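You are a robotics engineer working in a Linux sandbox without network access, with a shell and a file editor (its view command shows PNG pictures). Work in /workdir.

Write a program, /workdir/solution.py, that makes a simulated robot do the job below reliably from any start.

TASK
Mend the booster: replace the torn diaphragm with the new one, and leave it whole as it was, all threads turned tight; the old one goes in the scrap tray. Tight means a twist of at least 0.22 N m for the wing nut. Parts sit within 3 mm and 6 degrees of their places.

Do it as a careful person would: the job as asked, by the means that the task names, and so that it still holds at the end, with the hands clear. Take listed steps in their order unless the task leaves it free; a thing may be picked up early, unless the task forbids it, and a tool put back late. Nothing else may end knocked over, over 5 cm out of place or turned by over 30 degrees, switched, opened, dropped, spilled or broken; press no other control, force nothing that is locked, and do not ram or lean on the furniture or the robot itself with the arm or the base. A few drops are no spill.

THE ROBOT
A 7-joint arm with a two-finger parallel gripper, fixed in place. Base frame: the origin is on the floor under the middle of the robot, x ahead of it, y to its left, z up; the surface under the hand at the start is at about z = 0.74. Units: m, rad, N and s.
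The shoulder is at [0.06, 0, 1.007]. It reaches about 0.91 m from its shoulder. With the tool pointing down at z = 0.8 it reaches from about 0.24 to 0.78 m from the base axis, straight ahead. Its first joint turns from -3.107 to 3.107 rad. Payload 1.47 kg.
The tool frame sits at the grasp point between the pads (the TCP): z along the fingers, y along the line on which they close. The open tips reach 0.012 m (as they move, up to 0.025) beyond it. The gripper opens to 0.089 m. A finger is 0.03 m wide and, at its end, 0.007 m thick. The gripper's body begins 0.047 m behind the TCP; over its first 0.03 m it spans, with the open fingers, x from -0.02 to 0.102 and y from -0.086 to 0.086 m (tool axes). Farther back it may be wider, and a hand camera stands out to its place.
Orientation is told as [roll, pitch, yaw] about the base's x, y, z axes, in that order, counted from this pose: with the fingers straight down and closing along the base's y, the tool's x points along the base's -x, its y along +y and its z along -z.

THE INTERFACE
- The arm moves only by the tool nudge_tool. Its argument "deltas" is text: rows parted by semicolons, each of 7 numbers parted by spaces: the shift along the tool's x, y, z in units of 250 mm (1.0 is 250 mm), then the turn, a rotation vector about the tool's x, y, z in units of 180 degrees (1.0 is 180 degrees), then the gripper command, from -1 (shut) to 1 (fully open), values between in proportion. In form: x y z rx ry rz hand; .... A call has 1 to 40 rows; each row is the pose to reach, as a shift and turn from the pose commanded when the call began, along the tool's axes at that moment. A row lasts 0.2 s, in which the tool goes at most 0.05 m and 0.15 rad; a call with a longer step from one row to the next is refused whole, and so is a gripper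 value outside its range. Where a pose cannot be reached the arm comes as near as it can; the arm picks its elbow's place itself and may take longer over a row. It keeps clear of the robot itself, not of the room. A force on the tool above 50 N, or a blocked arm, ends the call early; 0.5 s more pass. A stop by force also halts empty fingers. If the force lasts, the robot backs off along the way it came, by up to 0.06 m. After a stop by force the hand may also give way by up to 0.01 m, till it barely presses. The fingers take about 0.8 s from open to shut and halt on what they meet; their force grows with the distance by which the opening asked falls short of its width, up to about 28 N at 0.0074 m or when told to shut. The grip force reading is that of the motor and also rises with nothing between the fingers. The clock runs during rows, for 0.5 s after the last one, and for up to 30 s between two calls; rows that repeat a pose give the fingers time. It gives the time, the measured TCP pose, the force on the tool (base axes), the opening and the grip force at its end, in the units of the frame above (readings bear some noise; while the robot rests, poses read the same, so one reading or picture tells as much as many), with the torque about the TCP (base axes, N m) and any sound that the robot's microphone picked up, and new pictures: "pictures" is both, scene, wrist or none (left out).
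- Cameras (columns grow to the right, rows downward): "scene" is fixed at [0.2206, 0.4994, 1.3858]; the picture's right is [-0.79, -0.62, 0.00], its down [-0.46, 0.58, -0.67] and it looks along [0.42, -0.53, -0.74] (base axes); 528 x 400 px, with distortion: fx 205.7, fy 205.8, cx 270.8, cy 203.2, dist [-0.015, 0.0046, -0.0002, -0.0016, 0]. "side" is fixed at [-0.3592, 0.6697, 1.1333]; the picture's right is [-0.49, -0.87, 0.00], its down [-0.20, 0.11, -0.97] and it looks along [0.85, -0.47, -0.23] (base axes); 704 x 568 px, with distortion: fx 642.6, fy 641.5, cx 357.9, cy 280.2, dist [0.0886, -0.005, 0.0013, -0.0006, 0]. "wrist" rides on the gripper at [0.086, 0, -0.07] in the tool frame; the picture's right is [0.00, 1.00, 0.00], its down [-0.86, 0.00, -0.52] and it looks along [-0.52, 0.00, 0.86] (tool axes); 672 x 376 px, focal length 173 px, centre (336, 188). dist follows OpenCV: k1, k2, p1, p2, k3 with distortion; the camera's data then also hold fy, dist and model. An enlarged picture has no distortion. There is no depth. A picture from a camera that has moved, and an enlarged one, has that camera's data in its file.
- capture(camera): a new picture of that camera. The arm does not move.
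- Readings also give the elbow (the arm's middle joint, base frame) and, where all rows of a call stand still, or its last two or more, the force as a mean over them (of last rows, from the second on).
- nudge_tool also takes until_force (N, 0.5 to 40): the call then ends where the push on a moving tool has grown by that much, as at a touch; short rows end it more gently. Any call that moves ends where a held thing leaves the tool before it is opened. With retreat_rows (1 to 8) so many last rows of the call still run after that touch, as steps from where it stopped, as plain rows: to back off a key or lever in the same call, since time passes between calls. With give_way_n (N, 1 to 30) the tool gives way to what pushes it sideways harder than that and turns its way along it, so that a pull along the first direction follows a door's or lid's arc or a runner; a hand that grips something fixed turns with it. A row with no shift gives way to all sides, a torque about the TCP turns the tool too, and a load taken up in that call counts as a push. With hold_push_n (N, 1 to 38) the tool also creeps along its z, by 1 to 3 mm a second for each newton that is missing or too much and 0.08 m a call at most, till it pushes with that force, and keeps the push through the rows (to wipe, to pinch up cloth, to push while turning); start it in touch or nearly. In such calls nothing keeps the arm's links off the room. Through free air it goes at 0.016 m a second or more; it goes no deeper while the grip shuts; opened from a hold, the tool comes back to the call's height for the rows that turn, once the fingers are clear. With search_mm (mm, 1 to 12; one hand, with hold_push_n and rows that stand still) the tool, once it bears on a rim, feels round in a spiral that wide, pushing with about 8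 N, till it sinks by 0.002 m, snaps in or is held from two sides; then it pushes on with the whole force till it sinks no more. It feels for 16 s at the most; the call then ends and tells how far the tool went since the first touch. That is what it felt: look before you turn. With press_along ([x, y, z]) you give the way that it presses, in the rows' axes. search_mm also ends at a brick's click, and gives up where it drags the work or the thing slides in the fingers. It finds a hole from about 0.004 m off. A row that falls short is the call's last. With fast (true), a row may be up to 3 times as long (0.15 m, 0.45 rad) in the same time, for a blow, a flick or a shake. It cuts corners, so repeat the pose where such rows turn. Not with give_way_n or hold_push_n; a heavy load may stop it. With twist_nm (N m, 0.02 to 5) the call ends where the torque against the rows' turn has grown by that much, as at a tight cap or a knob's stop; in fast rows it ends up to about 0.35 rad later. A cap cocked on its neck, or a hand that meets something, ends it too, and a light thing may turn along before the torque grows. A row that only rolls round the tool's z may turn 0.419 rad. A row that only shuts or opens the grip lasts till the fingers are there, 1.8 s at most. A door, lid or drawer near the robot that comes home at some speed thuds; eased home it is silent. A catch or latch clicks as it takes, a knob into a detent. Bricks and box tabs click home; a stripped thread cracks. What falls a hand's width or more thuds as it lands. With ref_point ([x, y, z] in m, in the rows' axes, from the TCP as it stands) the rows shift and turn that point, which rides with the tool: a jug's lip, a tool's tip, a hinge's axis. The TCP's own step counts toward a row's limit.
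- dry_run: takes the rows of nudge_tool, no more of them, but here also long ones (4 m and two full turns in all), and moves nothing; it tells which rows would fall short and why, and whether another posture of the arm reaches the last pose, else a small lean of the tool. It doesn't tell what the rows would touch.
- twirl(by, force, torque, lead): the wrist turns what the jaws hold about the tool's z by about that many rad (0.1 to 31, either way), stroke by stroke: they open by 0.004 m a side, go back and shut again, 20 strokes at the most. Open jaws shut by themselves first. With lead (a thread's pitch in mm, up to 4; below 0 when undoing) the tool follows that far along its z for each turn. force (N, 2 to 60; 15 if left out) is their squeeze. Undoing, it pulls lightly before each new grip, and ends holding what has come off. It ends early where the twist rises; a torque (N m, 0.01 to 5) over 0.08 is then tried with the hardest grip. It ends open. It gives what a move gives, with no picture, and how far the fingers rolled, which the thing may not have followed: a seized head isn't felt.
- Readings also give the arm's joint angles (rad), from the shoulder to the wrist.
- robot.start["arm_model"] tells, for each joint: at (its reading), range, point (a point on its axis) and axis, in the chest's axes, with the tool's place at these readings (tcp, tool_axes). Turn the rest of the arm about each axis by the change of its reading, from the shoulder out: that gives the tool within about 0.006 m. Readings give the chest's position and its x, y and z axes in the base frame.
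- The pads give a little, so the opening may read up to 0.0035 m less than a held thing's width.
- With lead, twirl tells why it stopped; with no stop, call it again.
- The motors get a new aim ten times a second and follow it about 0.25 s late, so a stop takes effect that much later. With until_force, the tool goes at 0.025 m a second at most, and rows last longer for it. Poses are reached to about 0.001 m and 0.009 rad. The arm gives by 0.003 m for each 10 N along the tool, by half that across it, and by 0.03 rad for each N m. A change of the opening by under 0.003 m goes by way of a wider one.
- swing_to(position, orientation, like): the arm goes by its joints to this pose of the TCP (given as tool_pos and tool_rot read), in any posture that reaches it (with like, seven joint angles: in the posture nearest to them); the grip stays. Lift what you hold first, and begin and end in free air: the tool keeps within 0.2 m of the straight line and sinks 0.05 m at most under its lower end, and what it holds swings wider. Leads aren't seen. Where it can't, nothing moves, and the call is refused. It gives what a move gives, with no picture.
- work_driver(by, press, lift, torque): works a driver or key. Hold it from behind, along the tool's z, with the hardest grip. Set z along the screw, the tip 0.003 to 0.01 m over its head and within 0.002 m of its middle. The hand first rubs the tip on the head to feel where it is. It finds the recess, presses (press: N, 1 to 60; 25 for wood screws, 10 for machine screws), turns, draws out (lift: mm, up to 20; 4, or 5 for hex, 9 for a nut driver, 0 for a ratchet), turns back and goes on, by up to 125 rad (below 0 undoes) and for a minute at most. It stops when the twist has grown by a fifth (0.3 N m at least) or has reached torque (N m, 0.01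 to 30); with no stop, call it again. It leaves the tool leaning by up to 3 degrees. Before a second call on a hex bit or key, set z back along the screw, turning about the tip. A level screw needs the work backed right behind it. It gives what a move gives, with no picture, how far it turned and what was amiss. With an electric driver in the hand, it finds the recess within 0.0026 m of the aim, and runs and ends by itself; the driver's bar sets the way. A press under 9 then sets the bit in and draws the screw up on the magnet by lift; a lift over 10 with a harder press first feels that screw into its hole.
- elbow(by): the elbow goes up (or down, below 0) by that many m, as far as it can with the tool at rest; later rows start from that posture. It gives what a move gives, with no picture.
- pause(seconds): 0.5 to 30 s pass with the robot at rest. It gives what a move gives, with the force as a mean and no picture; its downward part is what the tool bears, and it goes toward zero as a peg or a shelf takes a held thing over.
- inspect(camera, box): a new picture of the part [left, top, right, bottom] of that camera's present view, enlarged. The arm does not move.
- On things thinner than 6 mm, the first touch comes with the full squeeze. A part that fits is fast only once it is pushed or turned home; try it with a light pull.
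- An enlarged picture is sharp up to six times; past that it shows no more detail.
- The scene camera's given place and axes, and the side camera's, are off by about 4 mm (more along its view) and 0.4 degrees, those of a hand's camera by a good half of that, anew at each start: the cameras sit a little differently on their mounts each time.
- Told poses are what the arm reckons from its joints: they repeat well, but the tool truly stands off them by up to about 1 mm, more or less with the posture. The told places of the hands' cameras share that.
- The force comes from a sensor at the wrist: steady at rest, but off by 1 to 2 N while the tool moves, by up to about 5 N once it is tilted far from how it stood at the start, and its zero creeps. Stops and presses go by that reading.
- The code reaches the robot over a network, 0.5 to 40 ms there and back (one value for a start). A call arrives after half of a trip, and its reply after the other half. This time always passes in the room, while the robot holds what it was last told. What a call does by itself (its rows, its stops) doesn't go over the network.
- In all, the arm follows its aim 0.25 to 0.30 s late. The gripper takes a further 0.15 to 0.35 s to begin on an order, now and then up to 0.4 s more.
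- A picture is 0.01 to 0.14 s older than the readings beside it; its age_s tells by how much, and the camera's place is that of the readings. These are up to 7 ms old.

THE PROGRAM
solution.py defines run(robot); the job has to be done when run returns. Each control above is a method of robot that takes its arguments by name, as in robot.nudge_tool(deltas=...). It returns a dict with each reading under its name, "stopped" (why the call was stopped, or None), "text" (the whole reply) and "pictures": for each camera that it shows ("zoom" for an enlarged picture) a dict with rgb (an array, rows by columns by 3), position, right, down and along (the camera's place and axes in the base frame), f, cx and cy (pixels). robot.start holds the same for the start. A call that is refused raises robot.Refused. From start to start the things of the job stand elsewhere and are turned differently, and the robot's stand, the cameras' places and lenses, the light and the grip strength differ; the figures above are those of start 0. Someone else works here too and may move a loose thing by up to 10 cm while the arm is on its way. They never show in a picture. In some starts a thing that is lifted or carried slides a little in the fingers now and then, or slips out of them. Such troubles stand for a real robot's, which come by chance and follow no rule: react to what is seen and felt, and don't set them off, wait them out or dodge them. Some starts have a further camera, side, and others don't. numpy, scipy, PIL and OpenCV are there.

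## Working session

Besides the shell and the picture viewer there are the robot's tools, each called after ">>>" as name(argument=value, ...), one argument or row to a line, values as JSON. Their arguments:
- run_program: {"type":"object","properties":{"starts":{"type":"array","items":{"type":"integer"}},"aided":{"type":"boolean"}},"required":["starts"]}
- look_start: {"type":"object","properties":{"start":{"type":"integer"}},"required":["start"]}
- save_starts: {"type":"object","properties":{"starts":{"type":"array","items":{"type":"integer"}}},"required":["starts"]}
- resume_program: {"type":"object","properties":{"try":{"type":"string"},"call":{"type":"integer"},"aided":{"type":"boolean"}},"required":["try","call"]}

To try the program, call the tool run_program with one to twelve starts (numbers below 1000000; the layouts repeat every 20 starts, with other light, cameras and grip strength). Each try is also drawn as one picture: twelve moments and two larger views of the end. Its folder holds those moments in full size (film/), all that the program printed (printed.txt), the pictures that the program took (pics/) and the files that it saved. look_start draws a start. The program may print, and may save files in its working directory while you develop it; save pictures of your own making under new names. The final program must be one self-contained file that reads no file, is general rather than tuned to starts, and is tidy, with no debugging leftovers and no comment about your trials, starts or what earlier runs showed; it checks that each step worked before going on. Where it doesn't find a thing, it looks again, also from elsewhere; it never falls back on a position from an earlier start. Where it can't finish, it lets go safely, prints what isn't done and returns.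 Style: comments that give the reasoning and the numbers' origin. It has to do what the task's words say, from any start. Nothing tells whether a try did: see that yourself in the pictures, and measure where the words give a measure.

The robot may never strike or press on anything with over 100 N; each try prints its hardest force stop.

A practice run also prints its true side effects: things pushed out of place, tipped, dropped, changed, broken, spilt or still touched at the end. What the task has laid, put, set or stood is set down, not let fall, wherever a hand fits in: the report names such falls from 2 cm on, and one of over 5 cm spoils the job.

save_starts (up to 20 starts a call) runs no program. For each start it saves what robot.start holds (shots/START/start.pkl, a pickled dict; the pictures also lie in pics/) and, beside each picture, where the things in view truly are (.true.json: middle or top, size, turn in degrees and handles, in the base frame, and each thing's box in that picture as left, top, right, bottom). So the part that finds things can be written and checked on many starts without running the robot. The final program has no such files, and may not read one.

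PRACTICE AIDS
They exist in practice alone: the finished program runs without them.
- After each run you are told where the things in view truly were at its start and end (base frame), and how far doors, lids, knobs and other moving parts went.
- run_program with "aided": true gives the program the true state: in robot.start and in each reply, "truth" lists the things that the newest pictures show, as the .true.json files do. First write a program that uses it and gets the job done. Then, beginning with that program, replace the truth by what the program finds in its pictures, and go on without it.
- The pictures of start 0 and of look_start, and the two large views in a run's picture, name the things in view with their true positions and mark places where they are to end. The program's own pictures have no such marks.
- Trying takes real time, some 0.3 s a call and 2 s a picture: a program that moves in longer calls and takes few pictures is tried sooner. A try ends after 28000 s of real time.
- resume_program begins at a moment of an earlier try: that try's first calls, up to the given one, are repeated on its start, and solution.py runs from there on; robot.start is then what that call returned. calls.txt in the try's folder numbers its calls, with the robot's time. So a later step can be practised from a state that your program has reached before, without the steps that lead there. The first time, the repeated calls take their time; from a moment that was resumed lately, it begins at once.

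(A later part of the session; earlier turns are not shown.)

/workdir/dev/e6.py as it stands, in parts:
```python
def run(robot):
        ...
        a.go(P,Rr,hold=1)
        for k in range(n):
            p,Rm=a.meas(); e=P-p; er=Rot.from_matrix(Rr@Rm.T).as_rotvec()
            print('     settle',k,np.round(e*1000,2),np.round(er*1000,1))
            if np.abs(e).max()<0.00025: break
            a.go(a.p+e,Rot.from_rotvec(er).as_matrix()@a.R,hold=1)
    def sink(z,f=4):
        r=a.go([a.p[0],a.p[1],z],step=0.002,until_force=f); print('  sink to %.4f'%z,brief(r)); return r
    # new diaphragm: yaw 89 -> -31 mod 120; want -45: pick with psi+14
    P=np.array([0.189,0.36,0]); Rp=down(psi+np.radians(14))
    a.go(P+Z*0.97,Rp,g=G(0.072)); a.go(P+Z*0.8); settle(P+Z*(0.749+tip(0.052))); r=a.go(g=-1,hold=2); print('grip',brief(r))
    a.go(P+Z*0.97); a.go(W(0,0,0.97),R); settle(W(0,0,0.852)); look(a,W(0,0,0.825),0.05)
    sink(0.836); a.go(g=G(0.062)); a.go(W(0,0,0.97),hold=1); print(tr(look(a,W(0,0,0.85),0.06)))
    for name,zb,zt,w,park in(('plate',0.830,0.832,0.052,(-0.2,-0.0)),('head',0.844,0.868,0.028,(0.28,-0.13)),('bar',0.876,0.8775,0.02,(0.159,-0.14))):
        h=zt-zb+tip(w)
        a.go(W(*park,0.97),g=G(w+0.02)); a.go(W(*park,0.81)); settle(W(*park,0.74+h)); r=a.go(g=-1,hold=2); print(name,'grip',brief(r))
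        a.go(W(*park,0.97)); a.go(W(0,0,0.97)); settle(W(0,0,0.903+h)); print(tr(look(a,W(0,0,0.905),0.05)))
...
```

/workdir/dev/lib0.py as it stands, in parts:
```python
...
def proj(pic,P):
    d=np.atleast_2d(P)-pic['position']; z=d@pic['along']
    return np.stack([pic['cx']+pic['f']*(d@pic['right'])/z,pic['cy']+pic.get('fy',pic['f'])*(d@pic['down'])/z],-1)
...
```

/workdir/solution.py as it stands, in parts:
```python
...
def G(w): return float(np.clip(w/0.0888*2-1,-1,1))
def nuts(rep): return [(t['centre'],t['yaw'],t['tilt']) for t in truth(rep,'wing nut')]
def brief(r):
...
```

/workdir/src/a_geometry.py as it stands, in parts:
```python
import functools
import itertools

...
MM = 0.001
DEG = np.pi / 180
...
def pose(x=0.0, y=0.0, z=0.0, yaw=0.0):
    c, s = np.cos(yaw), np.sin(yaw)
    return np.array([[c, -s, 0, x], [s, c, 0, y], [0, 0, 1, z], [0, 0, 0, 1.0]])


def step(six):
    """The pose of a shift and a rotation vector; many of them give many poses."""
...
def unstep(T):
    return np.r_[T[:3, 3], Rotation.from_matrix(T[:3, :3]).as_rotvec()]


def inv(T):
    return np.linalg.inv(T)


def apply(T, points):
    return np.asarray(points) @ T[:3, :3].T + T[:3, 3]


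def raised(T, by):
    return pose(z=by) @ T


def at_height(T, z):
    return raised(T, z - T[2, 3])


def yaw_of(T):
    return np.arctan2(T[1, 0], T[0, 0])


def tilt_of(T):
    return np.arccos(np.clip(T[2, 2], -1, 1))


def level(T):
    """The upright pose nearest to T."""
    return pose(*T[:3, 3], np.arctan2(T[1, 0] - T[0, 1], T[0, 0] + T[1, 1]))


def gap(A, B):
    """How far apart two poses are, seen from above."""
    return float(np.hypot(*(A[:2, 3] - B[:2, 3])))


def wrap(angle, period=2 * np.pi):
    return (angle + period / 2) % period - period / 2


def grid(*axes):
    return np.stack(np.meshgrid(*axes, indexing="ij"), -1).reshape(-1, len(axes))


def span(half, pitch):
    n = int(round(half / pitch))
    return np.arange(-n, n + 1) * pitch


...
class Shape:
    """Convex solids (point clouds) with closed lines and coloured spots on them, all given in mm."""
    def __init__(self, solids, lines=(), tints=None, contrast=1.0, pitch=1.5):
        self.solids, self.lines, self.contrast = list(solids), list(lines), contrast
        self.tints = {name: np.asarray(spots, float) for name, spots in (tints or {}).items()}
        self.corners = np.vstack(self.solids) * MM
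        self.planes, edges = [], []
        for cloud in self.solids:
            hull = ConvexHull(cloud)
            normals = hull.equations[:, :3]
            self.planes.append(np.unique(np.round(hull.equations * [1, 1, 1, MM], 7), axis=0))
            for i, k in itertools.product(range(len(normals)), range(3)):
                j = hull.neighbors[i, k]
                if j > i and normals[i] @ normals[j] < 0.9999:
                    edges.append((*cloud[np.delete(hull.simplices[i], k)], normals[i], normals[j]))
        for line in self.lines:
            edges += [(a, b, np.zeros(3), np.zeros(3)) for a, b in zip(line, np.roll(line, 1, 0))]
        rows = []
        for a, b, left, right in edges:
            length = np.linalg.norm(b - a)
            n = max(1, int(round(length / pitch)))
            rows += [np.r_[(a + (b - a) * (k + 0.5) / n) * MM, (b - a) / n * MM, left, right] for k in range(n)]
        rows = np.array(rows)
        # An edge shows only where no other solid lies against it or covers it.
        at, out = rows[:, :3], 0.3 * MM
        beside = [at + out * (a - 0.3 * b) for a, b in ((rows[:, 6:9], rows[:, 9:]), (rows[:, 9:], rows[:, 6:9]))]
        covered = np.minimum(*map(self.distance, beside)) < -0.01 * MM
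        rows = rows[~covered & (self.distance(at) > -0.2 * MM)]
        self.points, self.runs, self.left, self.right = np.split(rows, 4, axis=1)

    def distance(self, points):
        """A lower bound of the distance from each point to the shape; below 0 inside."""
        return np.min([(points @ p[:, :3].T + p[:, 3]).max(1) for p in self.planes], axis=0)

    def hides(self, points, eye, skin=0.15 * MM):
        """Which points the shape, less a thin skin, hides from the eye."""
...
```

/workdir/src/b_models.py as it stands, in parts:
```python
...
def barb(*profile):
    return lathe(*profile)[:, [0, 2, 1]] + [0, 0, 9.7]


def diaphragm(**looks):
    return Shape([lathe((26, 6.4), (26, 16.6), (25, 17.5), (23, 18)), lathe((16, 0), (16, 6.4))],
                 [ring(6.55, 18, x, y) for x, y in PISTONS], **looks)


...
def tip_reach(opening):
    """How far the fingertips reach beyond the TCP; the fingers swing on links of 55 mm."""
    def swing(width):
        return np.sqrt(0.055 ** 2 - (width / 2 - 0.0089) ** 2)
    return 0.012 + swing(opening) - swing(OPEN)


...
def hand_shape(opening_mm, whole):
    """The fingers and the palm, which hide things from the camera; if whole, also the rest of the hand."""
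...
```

```bash
cd /workdir && cat > src/c_vision.py <<'EOF'
# --------------------------------------------------------------------------------------
# Vision: outlines of the shapes, fitted to the edges in the hand camera's pictures.
# --------------------------------------------------------------------------------------

DARK = 20.0        # grey levels added before taking ratios, so that grain in the dark counts little
FAINT = 0.03       # a change of brightness per pixel that is as likely wood grain as an edge
GRAIN = 0.05       # the same for the coarse search, per width of its blur
FINE = 0.6 * MM    # how closely the shapes match the things
# From logarithms of red, green and blue to 0 (not that colour) .. 1. The bench has r - g up to 0.2.
TINTS = {"red": lambda r, g, b: (r - g - 0.3) / 0.2, "blue": lambda r, g, b: (b - r - 0.05) / 0.2}


def sample(image, pixels):
    """The image at rows of pixel places; nought outside it."""
    pixels = np.ascontiguousarray(pixels, np.float32)
    parts = np.array_split(pixels, len(pixels) // 30000 + 1)
    return np.concatenate([cv2.remap(image, part, None, cv2.INTER_LINEAR) for part in parts])


class View:
    """One picture of the hand camera, white-balanced, with the hand's pose at the time."""

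    def __init__(self, picture, hand, opening, mount, white):
        self.smooth = cv2.GaussianBlur((picture["rgb"] / white).astype(np.float32), (0, 0), 0.9)
        self.f, self.centre = picture["f"], np.array([picture["cx"], picture["cy"]])
        self.hand, self.camera = hand, hand @ mount
        self.fingers = (hand_shape(round(opening / MM), False), hand)

    def pixels(self, points):
        """Where points, given in the camera's axes, lie in the picture."""
        return self.centre + self.f * points[..., :2] / np.maximum(points[..., 2:], 1e-3)

    def project(self, points):
        return self.pixels(apply(inv(self.camera), points))

    def inside(self, pixels, margin=2):
        return ((pixels >= margin) & (pixels < np.array(self.smooth.shape[1::-1]) - 1 - margin)).all(-1)

    def free_sight(self, points, blockers=()):
        """Which points of the room lie in the picture with neither the hand nor a blocker before them."""
        seen = self.inside(self.project(points))
        for shape, T in (self.fingers, *blockers):
            back = inv(T)
            seen[seen] = ~shape.hides(apply(back, points[seen]), apply(back, self.camera[:3, 3]), skin=-0.3 * MM)
        return seen

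    def outline(self, shape, T, blockers=()):
        shown = shape.outline(apply(inv(T), self.camera[:3, 3]))
        return shown[self.free_sight(apply(T, shape.points[shown]), blockers)]

    def edges_near(self, shape, shown, to_camera, reach):
        """Look across each outline point for the likeliest edge within reach (m).

        Gives the normals, the places found, each point's share of the outline's length,
        how clear its edge is (0 to 1), and the size of a pixel (m)."""
        points = apply(to_camera, shape.points[shown])
        at = self.pixels(points)
        run = self.pixels(apply(to_camera, shape.points[shown] + shape.runs[shown])) - at
        length = np.linalg.norm(run, axis=1) + 1e-9
        along = run / length[:, None]
        normal = along[:, ::-1] * [1, -1]
        pixel = np.median(points[:, 2]) / self.f
        wide = max(reach / pixel, 1.5)
        offsets = span(wide + 1.5, 0.5)
        line = at[:, None] + offsets[:, None] * normal[:, None]
        profile = np.mean([sample(self.smooth, line + k * along[:, None]) for k in (-1.5, 0, 1.5)], axis=0)
        slope = np.linalg.norm(profile[:, 2:] - profile[:, :-2], axis=2)
        contrast = slope / (profile[:, 1:-1].mean(2) + DARK)
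        before, here, after = slope[:, :-2], slope[:, 1:-1], slope[:, 2:]
        clear = contrast[:, 1:-1] ** 2 / (contrast[:, 1:-1] ** 2 + FAINT ** 2) * ((here >= before) & (here > after))
        best = (clear * np.exp(-0.5 * (offsets[2:-2] / (0.7 * wide)) ** 2)).argmax(1)
        a, b, c, clear = (v[np.arange(len(best)), best] for v in (before, here, after, clear))
        offset = offsets[2:-2][best] + np.clip(0.25 * (a - c) / np.minimum(a - 2 * b + c, -1e-6), -0.25, 0.25)
        return normal, at + offset[:, None] * normal, length / length.sum(), clear, pixel

    def directions(self, blur):
        """Each pixel's edge direction as a doubled-angle vector: long at a clear edge, short in clutter."""
        light = np.log(cv2.GaussianBlur(self.smooth, (0, 0), 0.4 * blur) + DARK)
        gx, gy = (cv2.Sobel(light, cv2.CV_32F, *order) * blur / 8 for order in ((1, 0), (0, 1)))
        xx, yy, xy = (cv2.GaussianBlur(v.sum(2), (0, 0), 0.7 * blur) for v in (gx * gx, gy * gy, gx * gy))
        return np.dstack([yy - xx, -2 * xy]) / (xx + yy + GRAIN ** 2)[..., None]

    def tint_match(self, shape, poses):
        """How well (0 to 1) the picture has the shape's colours where each pose puts them."""
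        to_camera = (inv(self.camera) @ poses).astype(np.float32)
        match, light = np.ones(len(poses)), {}
        for name, spots in shape.tints.items():
            at = self.pixels(spots * MM @ to_camera[:, :3, :3].transpose(0, 2, 1) + to_camera[:, None, :3, 3])
            r, g, b = np.log(sample(self.smooth, at) + 5).transpose(2, 0, 1)
            if name in TINTS:
                match = np.minimum(match, np.clip(TINTS[name](r, g, b), 0, 1).mean(1))
            else:
                light[name] = np.median(g, axis=1)
                match *= self.inside(at).all(1)
        if light:
            match = np.minimum(match, np.clip((light["light"] - light["dark"]) / shape.contrast, 0, 1))
        return match

    def scan(self, shape, poses, pitch, blockers=None):
        """Score (-1 to 1) poses that lie about pitch (m) apart by how well the outline runs along edges.

        With blockers, even an empty list, what they and the fingers hide is left out."""
        to_camera = (inv(self.camera) @ poses).astype(np.float32)
        field = self.directions(max(0.6 * pitch * self.f / np.median(to_camera[:, 2, 3]), 1.0))
        # Poses that are seen from about the same side share one outline.
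        eyes = -np.einsum("nji,nj->ni", to_camera[:, :3, :3], to_camera[:, :3, 3])
        sides = np.round(4 * eyes / np.linalg.norm(eyes, axis=1, keepdims=True)) @ [1, 9, 81]
        scores = np.full(len(poses), -1.0)
        for side in np.unique(sides):
            group = np.flatnonzero(sides == side)
            typical = group[np.linalg.norm(eyes[group] - eyes[group].mean(0), axis=1).argmin()]
            shown = shape.outline(eyes[typical]) if blockers is None else self.outline(shape, poses[typical], blockers)
            if len(shown) < 12:
                continue
            length = np.cumsum(np.linalg.norm(shape.runs[shown], axis=1))
            shown = shown[np.searchsorted(length, np.linspace(0, length[-1], 122)[1:-1])]
            points, runs = shape.points[shown].astype(np.float32), shape.runs[shown].astype(np.float32)
            for chunk in np.array_split(group, len(group) // 2000 + 1):
                turn = to_camera[chunk, :3, :3].transpose(0, 2, 1)
                p, t = points @ turn + to_camera[chunk, None, :3, 3], runs @ turn
                dx, dy = (t[..., k] * p[..., 2] - p[..., k] * t[..., 2] for k in (0, 1))
                found = sample(field, self.pixels(p))
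                scores[chunk] = ((found[..., 0] * (dx * dx - dy * dy) + found[..., 1] * 2 * dx * dy)
                                 / (dx * dx + dy * dy + 1e-20)).mean(1)
        return scores

    def candidates(self, shape, poses, pitch, count):
        """The likeliest few of many poses, each at a place of its own."""
        poses = poses[self.inside(self.project(poses[:, :3, 3]))]
        match = self.tint_match(shape, poses) if len(poses) else np.zeros(0)
        poses, match = poses[match > 0.3], match[match > 0.3]
        if not len(poses):
            return []
        scores, best = self.scan(shape, poses, pitch) + 0.3 * match, []
        while len(best) < count and scores.max() > 0:
            best.append(poses[scores.argmax()])
            scores[np.linalg.norm(poses[:, :3, 3] - best[-1][:3, 3], axis=1) < 4 * pitch] = 0
        return best

    def locate(self, shape, T, slack, blockers=()):
        """The shape's pose within slack of T (along and about its own axes), and how well (0 to 1) it fits."""
        slack = np.array(slack, float)
        lever = np.r_[1, 1, 1, [0.6 * shape.radius] * 3]
        left = slack * lever
        for pitch in np.array([3.2, 1.6, 0.8]) * MM:
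            if left.max() > 2.5 * pitch or pitch < MM:
                poses = T @ step(grid(*(span(half, pitch) for half in left)) / lever)
                T = poses[(self.scan(shape, poses, pitch, blockers) + 0.2 * self.tint_match(shape, poses)).argmax()]
                left = np.minimum(left, 1.5 * pitch)
        T, support, _ = fit(shape, [self], T, np.minimum(slack, 2 * MM / lever), 1.2 * MM, blockers)
        return T, support * min(1.0, 0.3 + 2 * self.tint_match(shape, T[None])[0])


def fit(shape, views, T, slack, reach, blockers=(), mount_slack=(0,) * 6):
    """Move T till the shape's outline lies on the edges of all views.

    slack says how far T may be off along and about its own axes (0: not at all), reach
    how far off an edge may lie at first. With mount_slack the camera's mount is fitted too.
    Gives the pose, the share of the outline that has an edge, and the mount's correction."""
    slack = np.r_[slack, mount_slack]
    free = np.flatnonzero(slack)
    x = np.zeros(12)

    def to_camera(view, x):
        return inv(view.camera @ step(x[6:])) @ T @ step(x[:6])

    support = 0.0
    for radius in np.r_[np.geomspace(reach, FINE, 4), FINE]:
        found = []
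        for view in views:
            shown = view.outline(shape, view.camera @ to_camera(view, x), blockers)
            if len(shown) >= 12:
                found.append((view, shape.points[shown], *view.edges_near(shape, shown, to_camera(view, x), radius)))
        if not found:
            return T, 0.0, np.eye(4)

        def misses(x):
            return np.concatenate([((view.pixels(apply(to_camera(view, x), points)) - edge) * normal).sum(1) * pixel
                                   for view, points, normal, edge, _, _, pixel in found])

        share = np.concatenate([f[4] * f[5] for f in found])
        pixel = np.concatenate([np.full(len(f[1]), f[6]) for f in found])
        scatter = np.maximum(0.3 * radius, 0.5 * pixel)
        for _ in range(3):
            miss = misses(x)
            slopes = np.stack([(misses(x + 1e-5 * np.eye(12)[k]) - miss) / 1e-5 for k in free], 1)
            # Neighbouring points err alike, so an outline counts as some 40 measures.
            weight = 40 * share / scatter ** 2 / (1 + (miss / scatter) ** 2) ** 2
            prior = slack[free] ** -2.0
            x[free] -= np.linalg.solve(slopes.T @ (slopes * weight[:, None]) + np.diag(prior),
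                                       slopes.T @ (weight * miss) + prior * x[free])
        support = float(share @ np.exp(-0.5 * (misses(x) / (1.5 * scatter)) ** 2)) / len(found)
    return T @ step(x[:6]), support, step(x[6:])
EOF
python3 - <<'EOF'
s=open('/workdir/src/a_geometry.py').read()
s=s.replace("        self.corners = np.vstack(self.solids) * MM\n","        self.corners = np.vstack(self.solids) * MM\n        self.radius = np.hypot(*self.corners[:, :2].T).max()\n")
open('/workdir/src/a_geometry.py','w').write(s)
EOF
cat > dev/env.py <<'EOF'
import sys,json,glob,os,pickle,time
for _f in sorted(glob.glob('/workdir/src/*.py')): exec(compile(open(_f).read(),_f,'exec'))
np.set_printoptions(suppress=True,precision=4,linewidth=200)
def load(f):
    p={k:(np.array(v) if isinstance(v,list) else v) for k,v in json.load(open(f[:-4]+'.json')).items()}; p['rgb']=cv2.imread(f)[:,:,::-1].copy(); return p
def draw(view,items,scale=1.0,gain=None,text=None):
    im=view.smooth[:,:,::-1]; gain=gain or min(3,200/np.percentile(im,95)); im=cv2.resize(np.clip(im*gain,0,255).astype('u1'),None,fx=scale,fy=scale,interpolation=cv2.INTER_CUBIC)
    for it in items:
        shape,T=it[:2]; sh=view.outline(shape,T,it[2] if len(it)>2 else ())
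        for p in view.project(apply(T,shape.points[sh])):
            q=(p+0.5)*scale-0.5; cv2.circle(im,(int(q[0]*16),int(q[1]*16)),12,(0,255,0),-1,cv2.LINE_AA,4)
    if text: cv2.putText(im,text,(4,16),0,0.55,(0,255,255),1,cv2.LINE_AA)
    return im
def sheet(ims,cols,out='/workdir/v/a.png',w=None):
    if w: ims=[cv2.resize(i,(w,int(i.shape[0]*w/i.shape[1])),interpolation=cv2.INTER_AREA) for i in ims]
    H=max(i.shape[0] for i in ims); W=max(i.shape[1] for i in ims)
    ims=[cv2.copyMakeBorder(i,0,H-i.shape[0],0,W-i.shape[1],0) for i in ims]
    while len(ims)%cols: ims.append(np.zeros_like(ims[0]))
    cv2.imwrite(out,np.vstack([np.hstack(ims[i:i+cols]) for i in range(0,len(ims),cols)]))
CAM0=FLIP@np.array([[0, -0.8561, -0.5168, 0.0857], [1, 0, 0, 0], [0, -0.5168, 0.8561, -0.0705], [0, 0, 0, 1]])
def campose(p):
    T=np.eye(4); T[:3,:3]=Rotation.from_matrix(np.c_[p['right'],p['down'],p['along']]).as_matrix(); T[:3,3]=p['position']; return T
def oldview(f,M=np.eye(4),opening=0.0888,off=(0.0002,0.001,0)):
    p=load(f); T=campose(p); T[:3,3]-=off
    return View(p,T@inv(CAM0),opening,CAM0@M,np.array([1.05,1,0.97]))
def shot(s):
    st=pickle.load(open('/workdir/shots/%d/start.pkl'%s,'rb')); th={}
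    for f in glob.glob('/workdir/shots/%d/pics/*.true.json'%s):
        for t in json.load(open(f))['things']: th[t['name']]=t
    return st,th
def tpose(t,dz=0):
    c=t.get('centre') or t['top']; return pose(c[0],c[1],0.74,t['yaw']*DEG)
EOF
cat > dev/m8.py <<'EOF'
exec(open('dev/env.py').read())
ims=[]
for s in range(20):
    st,th=shot(s); p=st['pictures']['wrist']; w=np.median(p['rgb'][335:370,230:440],(0,1)); w/=w.mean()
    v=View(p,campose(p)@inv(CAM0),OPEN,CAM0,w); T0=tpose(th['clamp bar']); t=time.time()
    g=grid(np.arange(0.15,0.85,0.008),np.arange(-0.7,0.7,0.008),[0.74],[0],[0],np.arange(12)*np.pi/12)
    c=v.candidates(WHOLE_PUMP,step(g),0.008,4); t1=time.time()-t
    r=[v.locate(WHOLE_PUMP,T,[0.012,0.012,0,0,0,0.25]) for T in c]
    print(s,'%.1f %.1f'%(t1,time.time()-t),[(round(gap(T,T0)*1e3),round(wrap(yaw_of(T)-yaw_of(T0),np.pi)/DEG),round(q,2)) for T,q in r])
EOF
export OMP_NUM_THREADS=1; time python3 dev/m8.py
```

```text
0 0.5 1.4 [(5, 0, 0.59), (18, -16, 0.36), (28, 0, 0.35), (312, -7, 0.37)]
1 0.5 1.2 [(3, 0, 0.64), (293, -87, 0.34), (84, -31, 0.31), (32, -22, 0.33)]
2 0.4 1.1 [(4, 0, 0.65), (32, -5, 0.31), (70, 9, 0.28), (36, -34, 0.32)]
3 0.5 1.3 [(3, 0, 0.68), (23, -63, 0.42), (318, -1, 0.37), (99, 4, np.float64(0.32))]
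4 0.5 1.3 [(3, -1, 0.62), (101, 1, np.float64(0.32)), (12, 9, 0.43), (61, -15, np.float64(0.37))]
5 0.3 1.1 [(8, -1, 0.62), (12, -12, 0.3), (26, 1, 0.38), (39, -29, 0.26)]
6 0.4 1.2 [(1, 0, 0.66), (36, 26, 0.41), (5, 1, 0.52), (11, -61, 0.36)]
7 0.5 1.4 [(3, -1, 0.64), (421, -34, 0.25), (91, -27, np.float64(0.33)), (377, 71, np.float64(0.36))]
8 0.4 1.2 [(3, -1, 0.64), (32, 6, 0.41), (24, -33, 0.32), (34, 17, 0.41)]
9 0.6 1.5 [(5, -1, 0.59), (306, -12, 0.35), (53, -34, 0.35), (278, -64, 0.28)]
10 0.5 1.4 [(2, 0, 0.64), (19, -19, 0.35), (36, -33, np.float64(0.35)), (23, -1, 0.37)]
11 0.3 1.1 [(4, 1, 0.67), (10, -6, 0.41), (15, 89, 0.46), (86, -7, np.float64(0.31))]
12 0.6 1.4 [(6, 0, 0.64), (20, 21, 0.35), (16, -39, 0.33), (14, -18, 0.39)]
13 0.5 1.3 [(4, 0, 0.57), (17, -50, 0.34), (15, 0, 0.46), (24, -2, 0.4)]
14 0.4 1.3 [(3, 0, 0.65), (10, 14, 0.38), (71, -8, 0.29), (9, 1, 0.5)]
15 0.3 1.1 [(8, -1, 0.54), (12, 89, 0.33), (3, -71, 0.3), (46, 7, np.float64(0.23))]
16 0.5 1.3 [(3, 0, 0.58), (19, 1, 0.5), (270, 73, np.float64(0.36)), (23, -1, 0.39)]
17 0.7 1.5 [(6, 0, 0.65), (1002, 6, 0.32), (1044, -74, 0.32), (1011, 28, 0.38)]
18 0.5 1.4 [(2, 0, 0.63), (11, -8, 0.41), (12, 15, 0.36), (469, 64, np.float64(0.19))]
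19 0.4 1.1 [(8, 0, 0.67), (29, -1, 0.51), (100, 3, np.float64(0.31)), (19, -35, 0.33)]
real	0m26.476s
user	0m25.365s
sys	0m1.192s
```

```bash
cd /workdir && cat > src/d_arm.py <<'EOF'
# --------------------------------------------------------------------------------------
# The arm.
# --------------------------------------------------------------------------------------

class Trouble(Exception):
    """A step did not work."""


class Arm:
    """Moves the hand. Rows count from the pose last commanded, so that pose is kept, as aim."""

    SHIFT, TURN, ROLL = 0.04, 0.14, 0.40    # per row, a little under the interface's limits
    TOUCH = 6.0                             # N; the reading is off by up to 2 N in motion
    WRIST_ROOM = 2.6                        # of the last joint's 3.05 rad; wrist_at errs by up to 0.4

    def __init__(self, robot):
        self.robot = robot
        self.note(robot.start)
        self.aim, self.grip = self.pose, OPEN
        self.load = None    # the opening at which a part is being held
        model = robot.start["arm_model"]
        _, shoulder, _, elbow, _, wrist, last = np.array(model["point"])
        self.shoulder = shoulder @ np.array(robot.start["chest axes"]) + robot.start["chest position"]
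        self.length = np.linalg.norm(elbow - shoulder) + np.linalg.norm(wrist - elbow)
        flange = -np.array(model["axis"][6])
        self.wrist_up = abs((wrist - model["tcp"]) @ flange)
        self.wrist_back = np.linalg.norm(np.cross(wrist - last, flange))

    def note(self, reply):
        self.pose = pose(*reply["tool_pos"])
        self.pose[:3, :3] = Rotation.from_euler("xyz", reply["tool_rot"]).as_matrix()
        self.force = np.array(reply.get("mean force") or reply["force"])
        self.twist, self.opening = reply["wrist_torque"][2], reply["opening"]
        self.wrist = reply["joint angles"][6]

    def bearing(self, T):
        return np.arctan2(*(T[:2, 3] - self.shoulder[:2])[::-1])

    def wrist_at(self, T):
        """About where the last joint stands at this pose: at 0 the camera points away from the shoulder."""
        return wrap(self.bearing(T) - yaw_of(level(T)) - np.pi)

    def reaches(self, T):
        flange = apply(T, [0, 0, self.wrist_up]) - self.shoulder
        out = np.hypot(*flange[:2])
        return (out > 0.22 and np.hypot(out - self.wrist_back, flange[2]) < self.length - 2 * MM
                and abs(self.wrist_at(T)) < self.WRIST_ROOM)

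    def send(self, rows, **options):
        """Run rows of (pose, opening) in one call; True if nothing stopped it."""
        start, lines, before = self.aim, [], np.zeros(3)
        for T, opening in rows:
            six = unstep(inv(start @ FLIP) @ T @ FLIP)
            angle = np.linalg.norm(six[3:])
            if angle > 2 and six[3:] @ before < 0:    # at half a turn, keep to the way round taken so far
                six[3:] *= 1 - 2 * np.pi / angle
            before = six[3:]
            lines.append(" ".join("%.6f" % v for v in (*six[:3] / 0.25, *six[3:] / np.pi, 2 * opening / OPEN - 1)))
        reply = self.robot.nudge_tool(deltas=";".join(lines), **options)
        self.note(reply)
        self.aim, self.grip = rows[-1]
        if reply["stopped"]:
            # A guarded move is straight up or down, and its aim stays on that line.
            self.aim = at_height(start, self.pose[2, 3]) if "row's line" in reply["stopped"] else self.pose
        if self.load and self.opening < self.load - 4 * MM:
            self.load = None
            raise Trouble("the part slipped out of the fingers")
        return not reply["stopped"]

    def follow(self, poses, pace=SHIFT, rest=0, **options):
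        """Go through the poses in rows of at most pace (m); True if nothing stopped the hand."""
        rows, last = [], self.aim
        for T, longest in zip(poses, np.broadcast_to(pace, len(poses))):
            six = unstep(inv(last) @ T)
            n = int(max(np.linalg.norm(six[:3]) / longest, np.linalg.norm(six[3:]) / self.TURN) + 0.999) or 1
            rows += [(last @ step(six * k / n), self.grip) for k in range(1, n + 1)]
            last = T
        # 21 rows turn by less than half a turn, which a row's rotation vector still tells apart.
        calls = [rows[k:k + 21] for k in range(0, len(rows), 21)] if "until_force" not in options else \
            [rows[k:k + 38] for k in range(0, len(rows), 38)]
        calls[-1] = calls[-1] + rows[-1:] * rest
        return all(self.send(call, **options) for call in calls)

    def move(self, *poses):
        """Go through the poses in free air."""
        if not self.follow(poses, rest=1):
            raise Trouble("the hand met something on its way")
        # In free air the hand comes within 1.5 mm of its aim; a larger miss means that the aim was misjudged.
        miss = unstep(inv(self.aim) @ self.pose)
        if np.linalg.norm(miss[:3]) > 2.2 * MM or np.linalg.norm(miss[3:]) > 0.015:
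            self.aim = self.pose

    def settle(self, target):
        """Reach a pose as well as the joints allow: they stick, and then move by about 1 mm."""
        self.move(target)
        for _ in range(2):
            miss = unstep(inv(self.pose) @ target)
            if np.linalg.norm(miss[:2]) < 0.7 * MM and np.linalg.norm(miss[3:]) < 0.008:
                break
            self.move(self.aim @ step(0.7 * miss))

    def line(self, target, count=12):
        """Even steps from the aim to the target, turning the way for which the wrist has room."""
        here = self.wrist + wrap(self.wrist_at(self.aim) - self.wrist)
        turn = wrap(self.bearing(target) - self.bearing(self.aim)) - (self.wrist_at(target) - here)
        lean = unstep(pose(yaw=-turn) @ target @ inv(self.aim)) * [0, 0, 0, 1, 1, 1]
        poses = []
        for share in np.arange(1, count + 1) / count:
            poses.append(pose(yaw=share * turn) @ step(share * lean) @ self.aim)
            poses[-1][:3, 3] = (1 - share) * self.aim[:3, 3] + share * target[:3, 3]
        return poses

    def glide(self, z, force=TOUCH):
        """Go straight up or down to a height, on guard; True if the way was free."""
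        return self.follow([at_height(self.aim, z)], pace=5 * MM, until_force=force)

    def touch_down(self, z, beyond=4 * MM):
        """Go down to where a touch is due at height z, the last of it slowly; True if something was touched."""
        near = min(z + 3 * MM, self.aim[2, 3])
        return not self.follow([at_height(self.aim, near), at_height(self.aim, z - beyond)],
                               pace=[4 * MM, 1 * MM], until_force=self.TOUCH)

    def feel_in(self):
        """Have the robot feel for the hole that the held part has just missed; True if the part sank in."""
        down = (self.aim @ FLIP)[:3, :3].T @ [0, 0, -1]
        if not self.send([(self.aim, self.grip)] * 30, hold_push_n=8, search_mm=3.5, press_along=down.tolist()):
            return True
        self.aim = self.pose
        self.move(raised(self.aim, 8 * MM))
        return False

    def set_grip(self, opening):
        """Open or shut the fingers; such a row lasts till they are there."""
        if opening > 0:
            self.load = None
        if abs(opening - self.grip) > 0.5 * MM:
            self.send([(self.aim, min(opening, OPEN))] * 3)

    def rolls(self, start, angle, rise, opening):
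        """Rows that turn the hand about its own axis (above 0: anticlockwise from above) as it rises."""
        n = int(abs(angle) / self.ROLL) + 1
        return [(raised(start @ pose(yaw=angle * k / n), rise * k / n), opening) for k in range(1, n + 1)]
EOF
cat > src/e_bench.py <<'EOF'
# --------------------------------------------------------------------------------------
# What stands where.
# --------------------------------------------------------------------------------------

SURE = 0.4     # in a close picture, more of a thing's outline than this lies on edges


class Thing:
    """period: the turn after which it looks the same. width, tips: how wide it is where it is
    gripped, across its y, and how high over its underside the fingertips then end (mm)."""

    def __init__(self, name, shape, period, width=0, tips=0):
        self.name, self.shape, self.period = name, shape, period
        self.width, self.tips = width * MM, tips * MM
        self.pose = None
        self.seat = None    # its place on the pump

    def grasp(self, turn=0.0):
        """The hand's pose in the thing's axes."""
        return pose(z=self.tips + tip_reach(self.width), yaw=turn)

    def seated(self):
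        """Whether it sits in its place, well within the task's 3 mm and 6 degrees."""
        miss = unstep(inv(self.seat) @ self.pose)
        return np.linalg.norm(miss[:3]) < 2.5 * MM and np.hypot(*miss[3:5]) < 3 * DEG


class Bench:
    """A map of the bench round the pump: where bare wood was seen, and where something else."""

    CELL, COLUMNS, ROWS = 6 * MM, 151, 111

    def __init__(self, pump):
        self.origin = pump @ pose(-self.CELL * (self.COLUMNS // 2), -self.CELL * (self.ROWS // 2))
        self.cells = apply(self.origin, grid(range(self.ROWS), range(self.COLUMNS), [0])[:, [1, 0, 2]] * self.CELL)
        self.near = np.linalg.norm(self.cells - pump[:3, 3], axis=1) < 0.2
        self.bare, self.taken = np.zeros((2, len(self.cells)), bool)

    def note(self, view, blockers):
        seen = np.linalg.norm((self.cells - view.camera[:3, 3])[:, :2], axis=1) < 0.45
        seen[seen] = view.free_sight(self.cells[seen], blockers)
        if (seen & self.near).sum() < 300:
            return
        # Most of what lies near the pump is bench. Its hue, unlike its brightness, outlasts shadows.
        hue = np.diff(np.log(sample(view.smooth, view.project(self.cells)[None])[0] + 5), axis=1)
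        other = (np.abs(hue / np.median(hue[seen & self.near], axis=0) - 1) > 0.5).any(1) & seen
        other = cv2.morphologyEx(self.as_image(other), cv2.MORPH_OPEN, np.ones((2, 2))).ravel() > 0
        self.bare[seen], self.taken[seen] = ~other[seen], other[seen]

    def as_image(self, mask):
        return mask.reshape(self.ROWS, self.COLUMNS).astype(np.uint8)

    def depth_in(self, mask, points):
        """How far inside the marked cells each point lies, seen from above."""
        depth = cv2.distanceTransform(self.as_image(mask), cv2.DIST_L2, 3) * self.CELL
        return sample(depth, apply(inv(self.origin), points)[None, :, :2] / self.CELL)[0]

    def headroom(self, points, things):
        """How far the points stay from unknown things, taken to rise as steeply as the leaflet (1.4 in 1)."""
        unknown = self.taken.copy()
        for thing in things:
            unknown &= np.hypot(*(self.cells - thing.pose[:3, 3])[:, :2].T) > thing.shape.radius + 15 * MM
        depth = self.depth_in(unknown, points) - self.depth_in(~unknown, points)
        return np.maximum((points[:, 2] - self.origin[2, 3]) / 1.4 - depth, -depth).min()


def distance(shape, T, other, U):
    """About how far apart two shapes are; below 0 where they overlap."""
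    apart = gap(T, U) - shape.radius - other.radius - 0.3 * np.ptp(shape.corners[:, 2]) * (tilt_of(T) > 0.05)
    if apart > 0.03:
        return apart
    return min(other.distance(apply(inv(U) @ T, shape.points)).min(),
               shape.distance(apply(inv(T) @ U, other.points)).min())


class Scene:
    """Finds things with the hand camera, and takes the hand among them."""

    def __init__(self, robot):
        self.robot, self.arm = robot, Arm(robot)
        self.picture = robot.start["pictures"]["wrist"]
        camera = pose(*self.picture["position"])
        camera[:3, :3] = Rotation.from_matrix(np.array([self.picture[k] for k in ("right", "down", "along")]).T).as_matrix()
        self.mount = inv(self.arm.pose) @ camera
        # The gripper's grey body fills the bottom of every picture and tells the colour cast.
        grey = np.median(self.picture["rgb"][335:370, 230:440], axis=(0, 1))
        self.white = grey / grey.mean()

        # The fingertips end about 2 mm over whatever the part rests on, or over the head's dome.
        self.body = Thing("pump", BODY, np.pi)
        self.tray = Thing("scrap tray", TRAY, np.pi)
        self.old = Thing("torn diaphragm", OLD_DIAPHRAGM, 120 * DEG, 52, 9)
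        self.new = Thing("new diaphragm", NEW_DIAPHRAGM, 120 * DEG, 52, 9)
        self.plate = Thing("valve plate", PLATE, np.pi, 52, 2)
        self.head = Thing("pump head", HEAD, 2 * np.pi, 28, 24)
        self.bar = Thing("clamp bar", BAR, np.pi, 20, 2)
        self.nuts = [Thing(name + " wing nut", NUT, np.pi, 14.4, 2.5) for name in ("first", "second")]
        self.things = [self.body, self.tray, self.old, self.new, self.plate, self.head, self.bar, *self.nuts]
        self.held = None       # the thing in the hand
        self.in_hand = None    # its pose in the hand's axes
        self.bench = None

    # ---- moving ----

    def standing(self, *but):
        return [t for t in self.things if t.pose is not None and t is not self.held and t not in but]

    def level_of(self, height_mm=0):
        return self.body.pose[2, 3] + height_mm * MM

    def clearance(self, hand, opening, *but):
        """How far the hand, coming straight down to this pose, stays from everything but those things."""
        shape, others = hand_shape(round(opening / MM), True), self.standing(*but)
        return min(self.bench.headroom(apply(hand, shape.points), self.standing()),
                   *(distance(shape, raised(hand, up), t.shape, t.pose) for t in others for up in (0, 0.03, 0.06)))

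    def hang(self, hand):
        """How far the fingertips or the held part reach below the TCP."""
        points = hand_shape(0, False).corners
        if self.held:
            points = np.vstack([points, apply(self.in_hand, self.held.shape.corners)])
        return -(points @ hand[2, :3]).min()

    def aloft(self, hand):
        """The pose, raised if need be to where the hand is free to move about.

        That is 15 mm over the nuts near the pump, and lower where knuckles and camera clear it."""
        free = np.interp(gap(hand, self.body.pose), [0.125, 0.21], [183, 60])
        return at_height(hand, max(hand[2, 3], self.level_of(free) + self.hang(hand)))

    def travel(self, target, opening=None):
        """Go up, across and down, each in a call of its own lest the lagging arm cut the corners."""
        arm = self.arm
        if gap(arm.aim, target) > 12 * MM or np.linalg.norm(unstep(inv(arm.aim) @ target)[3:]) > 0.2:
            if self.aloft(arm.aim)[2, 3] > arm.aim[2, 3] + MM:
                arm.move(self.aloft(arm.aim))
            if opening is not None:
                arm.grip = opening
            arm.move(*map(self.aloft, arm.line(self.aloft(target))))
        if opening is not None:
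            arm.set_grip(opening)
        if np.abs(arm.aim - target).max() > 0.2 * MM:
            arm.move(target)

    def handy_yaws(self, place):
        """The two yaws at which the jaws close across the line of the studs, the easier for the wrist first."""
        yaws = yaw_of(self.body.pose) + np.array([0, np.pi])
        return sorted(yaws, key=lambda yaw: abs(self.arm.wrist_at(pose(*place[:3], yaw))))

    # ---- seeing ----

    def view(self, picture):
        return View(picture, self.arm.pose, self.arm.opening, self.mount, self.white)

    def wide_view(self):
        return self.view(self.robot.capture(camera="wrist")["pictures"]["wrist"])

    def close_view(self, shape, T, margin):
        """An enlarged picture of a shape and what lies within margin of it."""
        points = apply(T, shape.corners[:, None] + margin * np.vstack([np.eye(3), -np.eye(3)])).reshape(-1, 3)
        points = apply(inv(self.arm.pose @ self.mount), points)
        at = self.picture["f"] * points[:, :2] / np.maximum(points[:, 2:], 0.01) + [self.picture["cx"], self.picture["cy"]]
        size = np.array(self.picture["rgb"].shape[1::-1])
        low, high = np.clip([at.min(0), at.max(0)], 0, size)
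        half = size * np.clip(((high - low) / size).max(), 0.2, 1) / 2    # enlarged five times at most
        middle = np.clip((low + high) / 2, half, size - half)
        box = [int(v) for v in np.r_[middle - half, middle + half]]
        return self.view(self.robot.inspect(camera="wrist", box=box)["pictures"]["zoom"])

    def blockers(self, *but):
        placed = [(t.shape, t.pose) for t in self.standing(*but)]
        if self.held and self.held not in but:
            placed.append((self.held.shape, self.arm.pose @ self.in_hand))
        return placed

    def measure(self, thing, T, slack):
        """Look from here for the thing within slack of T; if it is there, note its pose."""
        view = self.close_view(thing.shape, T, max(slack[:2]) + 3 * MM)
        near = [(shape, U) for shape, U in self.blockers(thing) if gap(T, U) < 0.16]
        T, support = view.locate(thing.shape, T, slack, near)
        if support > SURE:
            thing.pose = T
        return support > SURE

    def go_over(self, thing, T):
        """Take the hand to where its camera has a good view of the thing."""
        top = apply(T, thing.shape.corners)[:, 2].max()
        place = np.r_[T[:2, 3], top + 0.04 + self.hang(np.eye(4))]
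        hand = self.aloft(pose(*place, self.handy_yaws(place)[0]))
        # What lies at the end of the arm's reach is looked at from a little nearer.
        inward = np.r_[self.arm.shoulder[:2] - place[:2], 0]
        for share in np.arange(0, 0.2, 0.02):
            if self.arm.reaches(pose(*share * inward) @ hand):
                self.travel(pose(*share * inward) @ hand, None if self.held else OPEN)
                return True
        return False

    def vantages(self):
        """Wide pictures: from here, then from above the pump, before it and to either side."""
        yield self.wide_view()
        ahead = np.sign(apply(inv(self.body.pose), self.arm.shoulder)[1])
        for x, y in ((0, 0.04), (0.17, 0.1), (-0.17, 0.1)):
            place = apply(self.body.pose, [x, ahead * y, 0.23])
            for yaw in self.handy_yaws(place):
                if self.arm.reaches(pose(*place, yaw)):
                    self.travel(pose(*place, yaw), None if self.held else OPEN)
                    yield self.wide_view()

    def on_bench(self, thing, pitch):
        """Poses at which the thing might lie anywhere about the pump."""
        turns = np.arange(0, thing.period - 0.01, 15 * DEG)
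        return self.body.pose @ step(grid(span(0.42, pitch), span(0.28, pitch), [0], [0], [0], turns))

    def sightings(self, thing, view):
        """Where the thing seems to lie in a wide picture, the likeliest place first."""
        pitch = min(0.15 * thing.shape.radius, 8 * MM)
        found = [view.locate(thing.shape, T, [pitch, pitch, 0, 0, 0, 10 * DEG])
                 for T in view.candidates(thing.shape, self.on_bench(thing, pitch), pitch, 5)]
        return [(T, support) for T, support in sorted(found, key=lambda f: -f[1]) if support > SURE
                and all(distance(thing.shape, T, t.shape, t.pose) > -5 * MM for t in self.standing(thing))]

    def find(self, thing):
        """Measure where the thing is now: where it was last seen, or else anywhere on the bench."""
        slack = [8 * MM, 8 * MM, 0, 0, 0, 15 * DEG]
        if thing.pose is not None and self.go_over(thing, thing.pose) and self.measure(thing, thing.pose, slack):
            return
        thing.pose = None
        for view in self.vantages():
            for T, _ in self.sightings(thing, view)[:2]:
                if self.go_over(thing, T) and self.measure(thing, T, slack):
                    return
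        raise Trouble("the %s is nowhere to be seen" % thing.name)

    # ---- the first look round ----

    def spot_pump(self):
        """Find the pump roughly: in the first picture, or else from places along an arc before the robot."""
        arm, surface = self.arm, 0.74    # the task gives the bench's height roughly
        anywhere = step(grid(np.arange(0, 0.85, 0.008), span(0.8, 0.008), [surface], [0], [0], span(82.5, 15)[1:] * DEG))
        view = self.view(self.picture)
        for bearing in (0.0, 0.8, -0.8, None):
            found = [view.locate(WHOLE_PUMP, T, [12 * MM, 12 * MM, 0, 0, 0, 15 * DEG])
                     for T in view.candidates(WHOLE_PUMP, anywhere, 0.008, 4)]
            yield from (T for T, support in sorted(found, key=lambda f: -f[1])[:2] if support > SURE)
            if bearing is not None:
                place = arm.shoulder[:2] + 0.38 * np.array([np.cos(bearing), np.sin(bearing)])
                arm.move(at_height(arm.aim, surface + 0.38))
                arm.move(*arm.line(pose(*place, surface + 0.38, bearing - 2.0)))
                view = self.wide_view()

    def calibrate(self, rough):
        """Measure the pump and the camera's mount, which is some mm off; gives wide pictures on the way.

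        An error of the mount turns with the hand and the pump does not, so opposite views part the two."""
        arm, close, wide, found = self.arm, [], [], []
        self.body.pose = rough
        easy, other = self.handy_yaws(rough[:3, 3])
        across = arm.bearing(rough) - np.pi
        for yaw, ahead in ((other, 0), (across, 0), (easy, 0.07), (easy, 0)):
            hand = pose(*rough[:2, 3], self.level_of(225), yaw) @ pose(ahead)
            if not arm.reaches(hand):
                continue
            self.travel(hand, OPEN)
            view = self.close_view(WHOLE_PUMP, rough, 8 * MM)
            T, support = view.locate(WHOLE_PUMP, rough, [12 * MM, 12 * MM, 8 * MM, 0, 0, 4 * DEG])
            if support > SURE:
                close.append(view)
                found.append(T)
            elif not close:
                return None
            if not ahead:
                wide.append(self.wide_view())
        if len(close) < 3:
            return None
        # The pump as seen = the pump, less the mount's error; heights stay mixed up till the touch below.
        equations = np.vstack([np.c_[np.eye(3), -view.hand[:3, :2]] for view in close])
        answer = np.linalg.lstsq(equations, np.concatenate([T[:3, 3] for T in found]), rcond=None)[0]
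        pump, self.mount = pose(*answer[:3], yaw_of(found[-1])), pose(*answer[3:]) @ self.mount

        # The shut fingers, turned to pass between the nuts, feel the bar's height.
        self.body.pose = pump
        bar_top = self.level_of(SEATS["nut"]) + tip_reach(0)
        yaw = min(yaw_of(pump) + np.array([-0.5, 0.5]) * np.pi, key=lambda y: abs(arm.wrist_at(pose(*pump[:3, 3], y))))
        self.travel(pose(*pump[:2, 3], bar_top + 0.04, yaw), 0.0)
        if not arm.touch_down(bar_top + 6 * MM, beyond=16 * MM):
            return None
        lift = arm.pose[2, 3] - bar_top
        pump, self.mount = raised(pump, lift), raised(self.mount, lift)
        arm.move(raised(arm.aim, 0.05))

        for view in close + wide:
            view.camera = view.hand @ self.mount
        self.body.pose, support, correction = fit(WHOLE_PUMP, close, pump, [2 * MM, 2 * MM, 0, 0, 0, DEG], 1.5 * MM,
                                                  mount_slack=[2 * MM] * 3 + [0.3 * DEG] * 3)
        self.mount = self.mount @ correction
        for view in close + wide:
            view.camera = view.hand @ self.mount
        # The pump's y is to point along the head's red barb.
        heads = np.array([self.body.pose @ pose(z=SEATS["head"] * MM, yaw=yaw) for yaw in (0, np.pi)])
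        self.body.pose = self.body.pose @ pose(yaw=np.pi * sum(v.tint_match(HEAD, heads) for v in close).argmax())
        return wide if support > SURE else None

    def survey(self):
        """Find the pump, the tray and the new diaphragm, and map the bench."""
        told_mount = self.mount
        for rough in self.spot_pump():
            self.mount = told_mount
            views = self.calibrate(rough)
            if views:
                break
        else:
            self.body.pose = None
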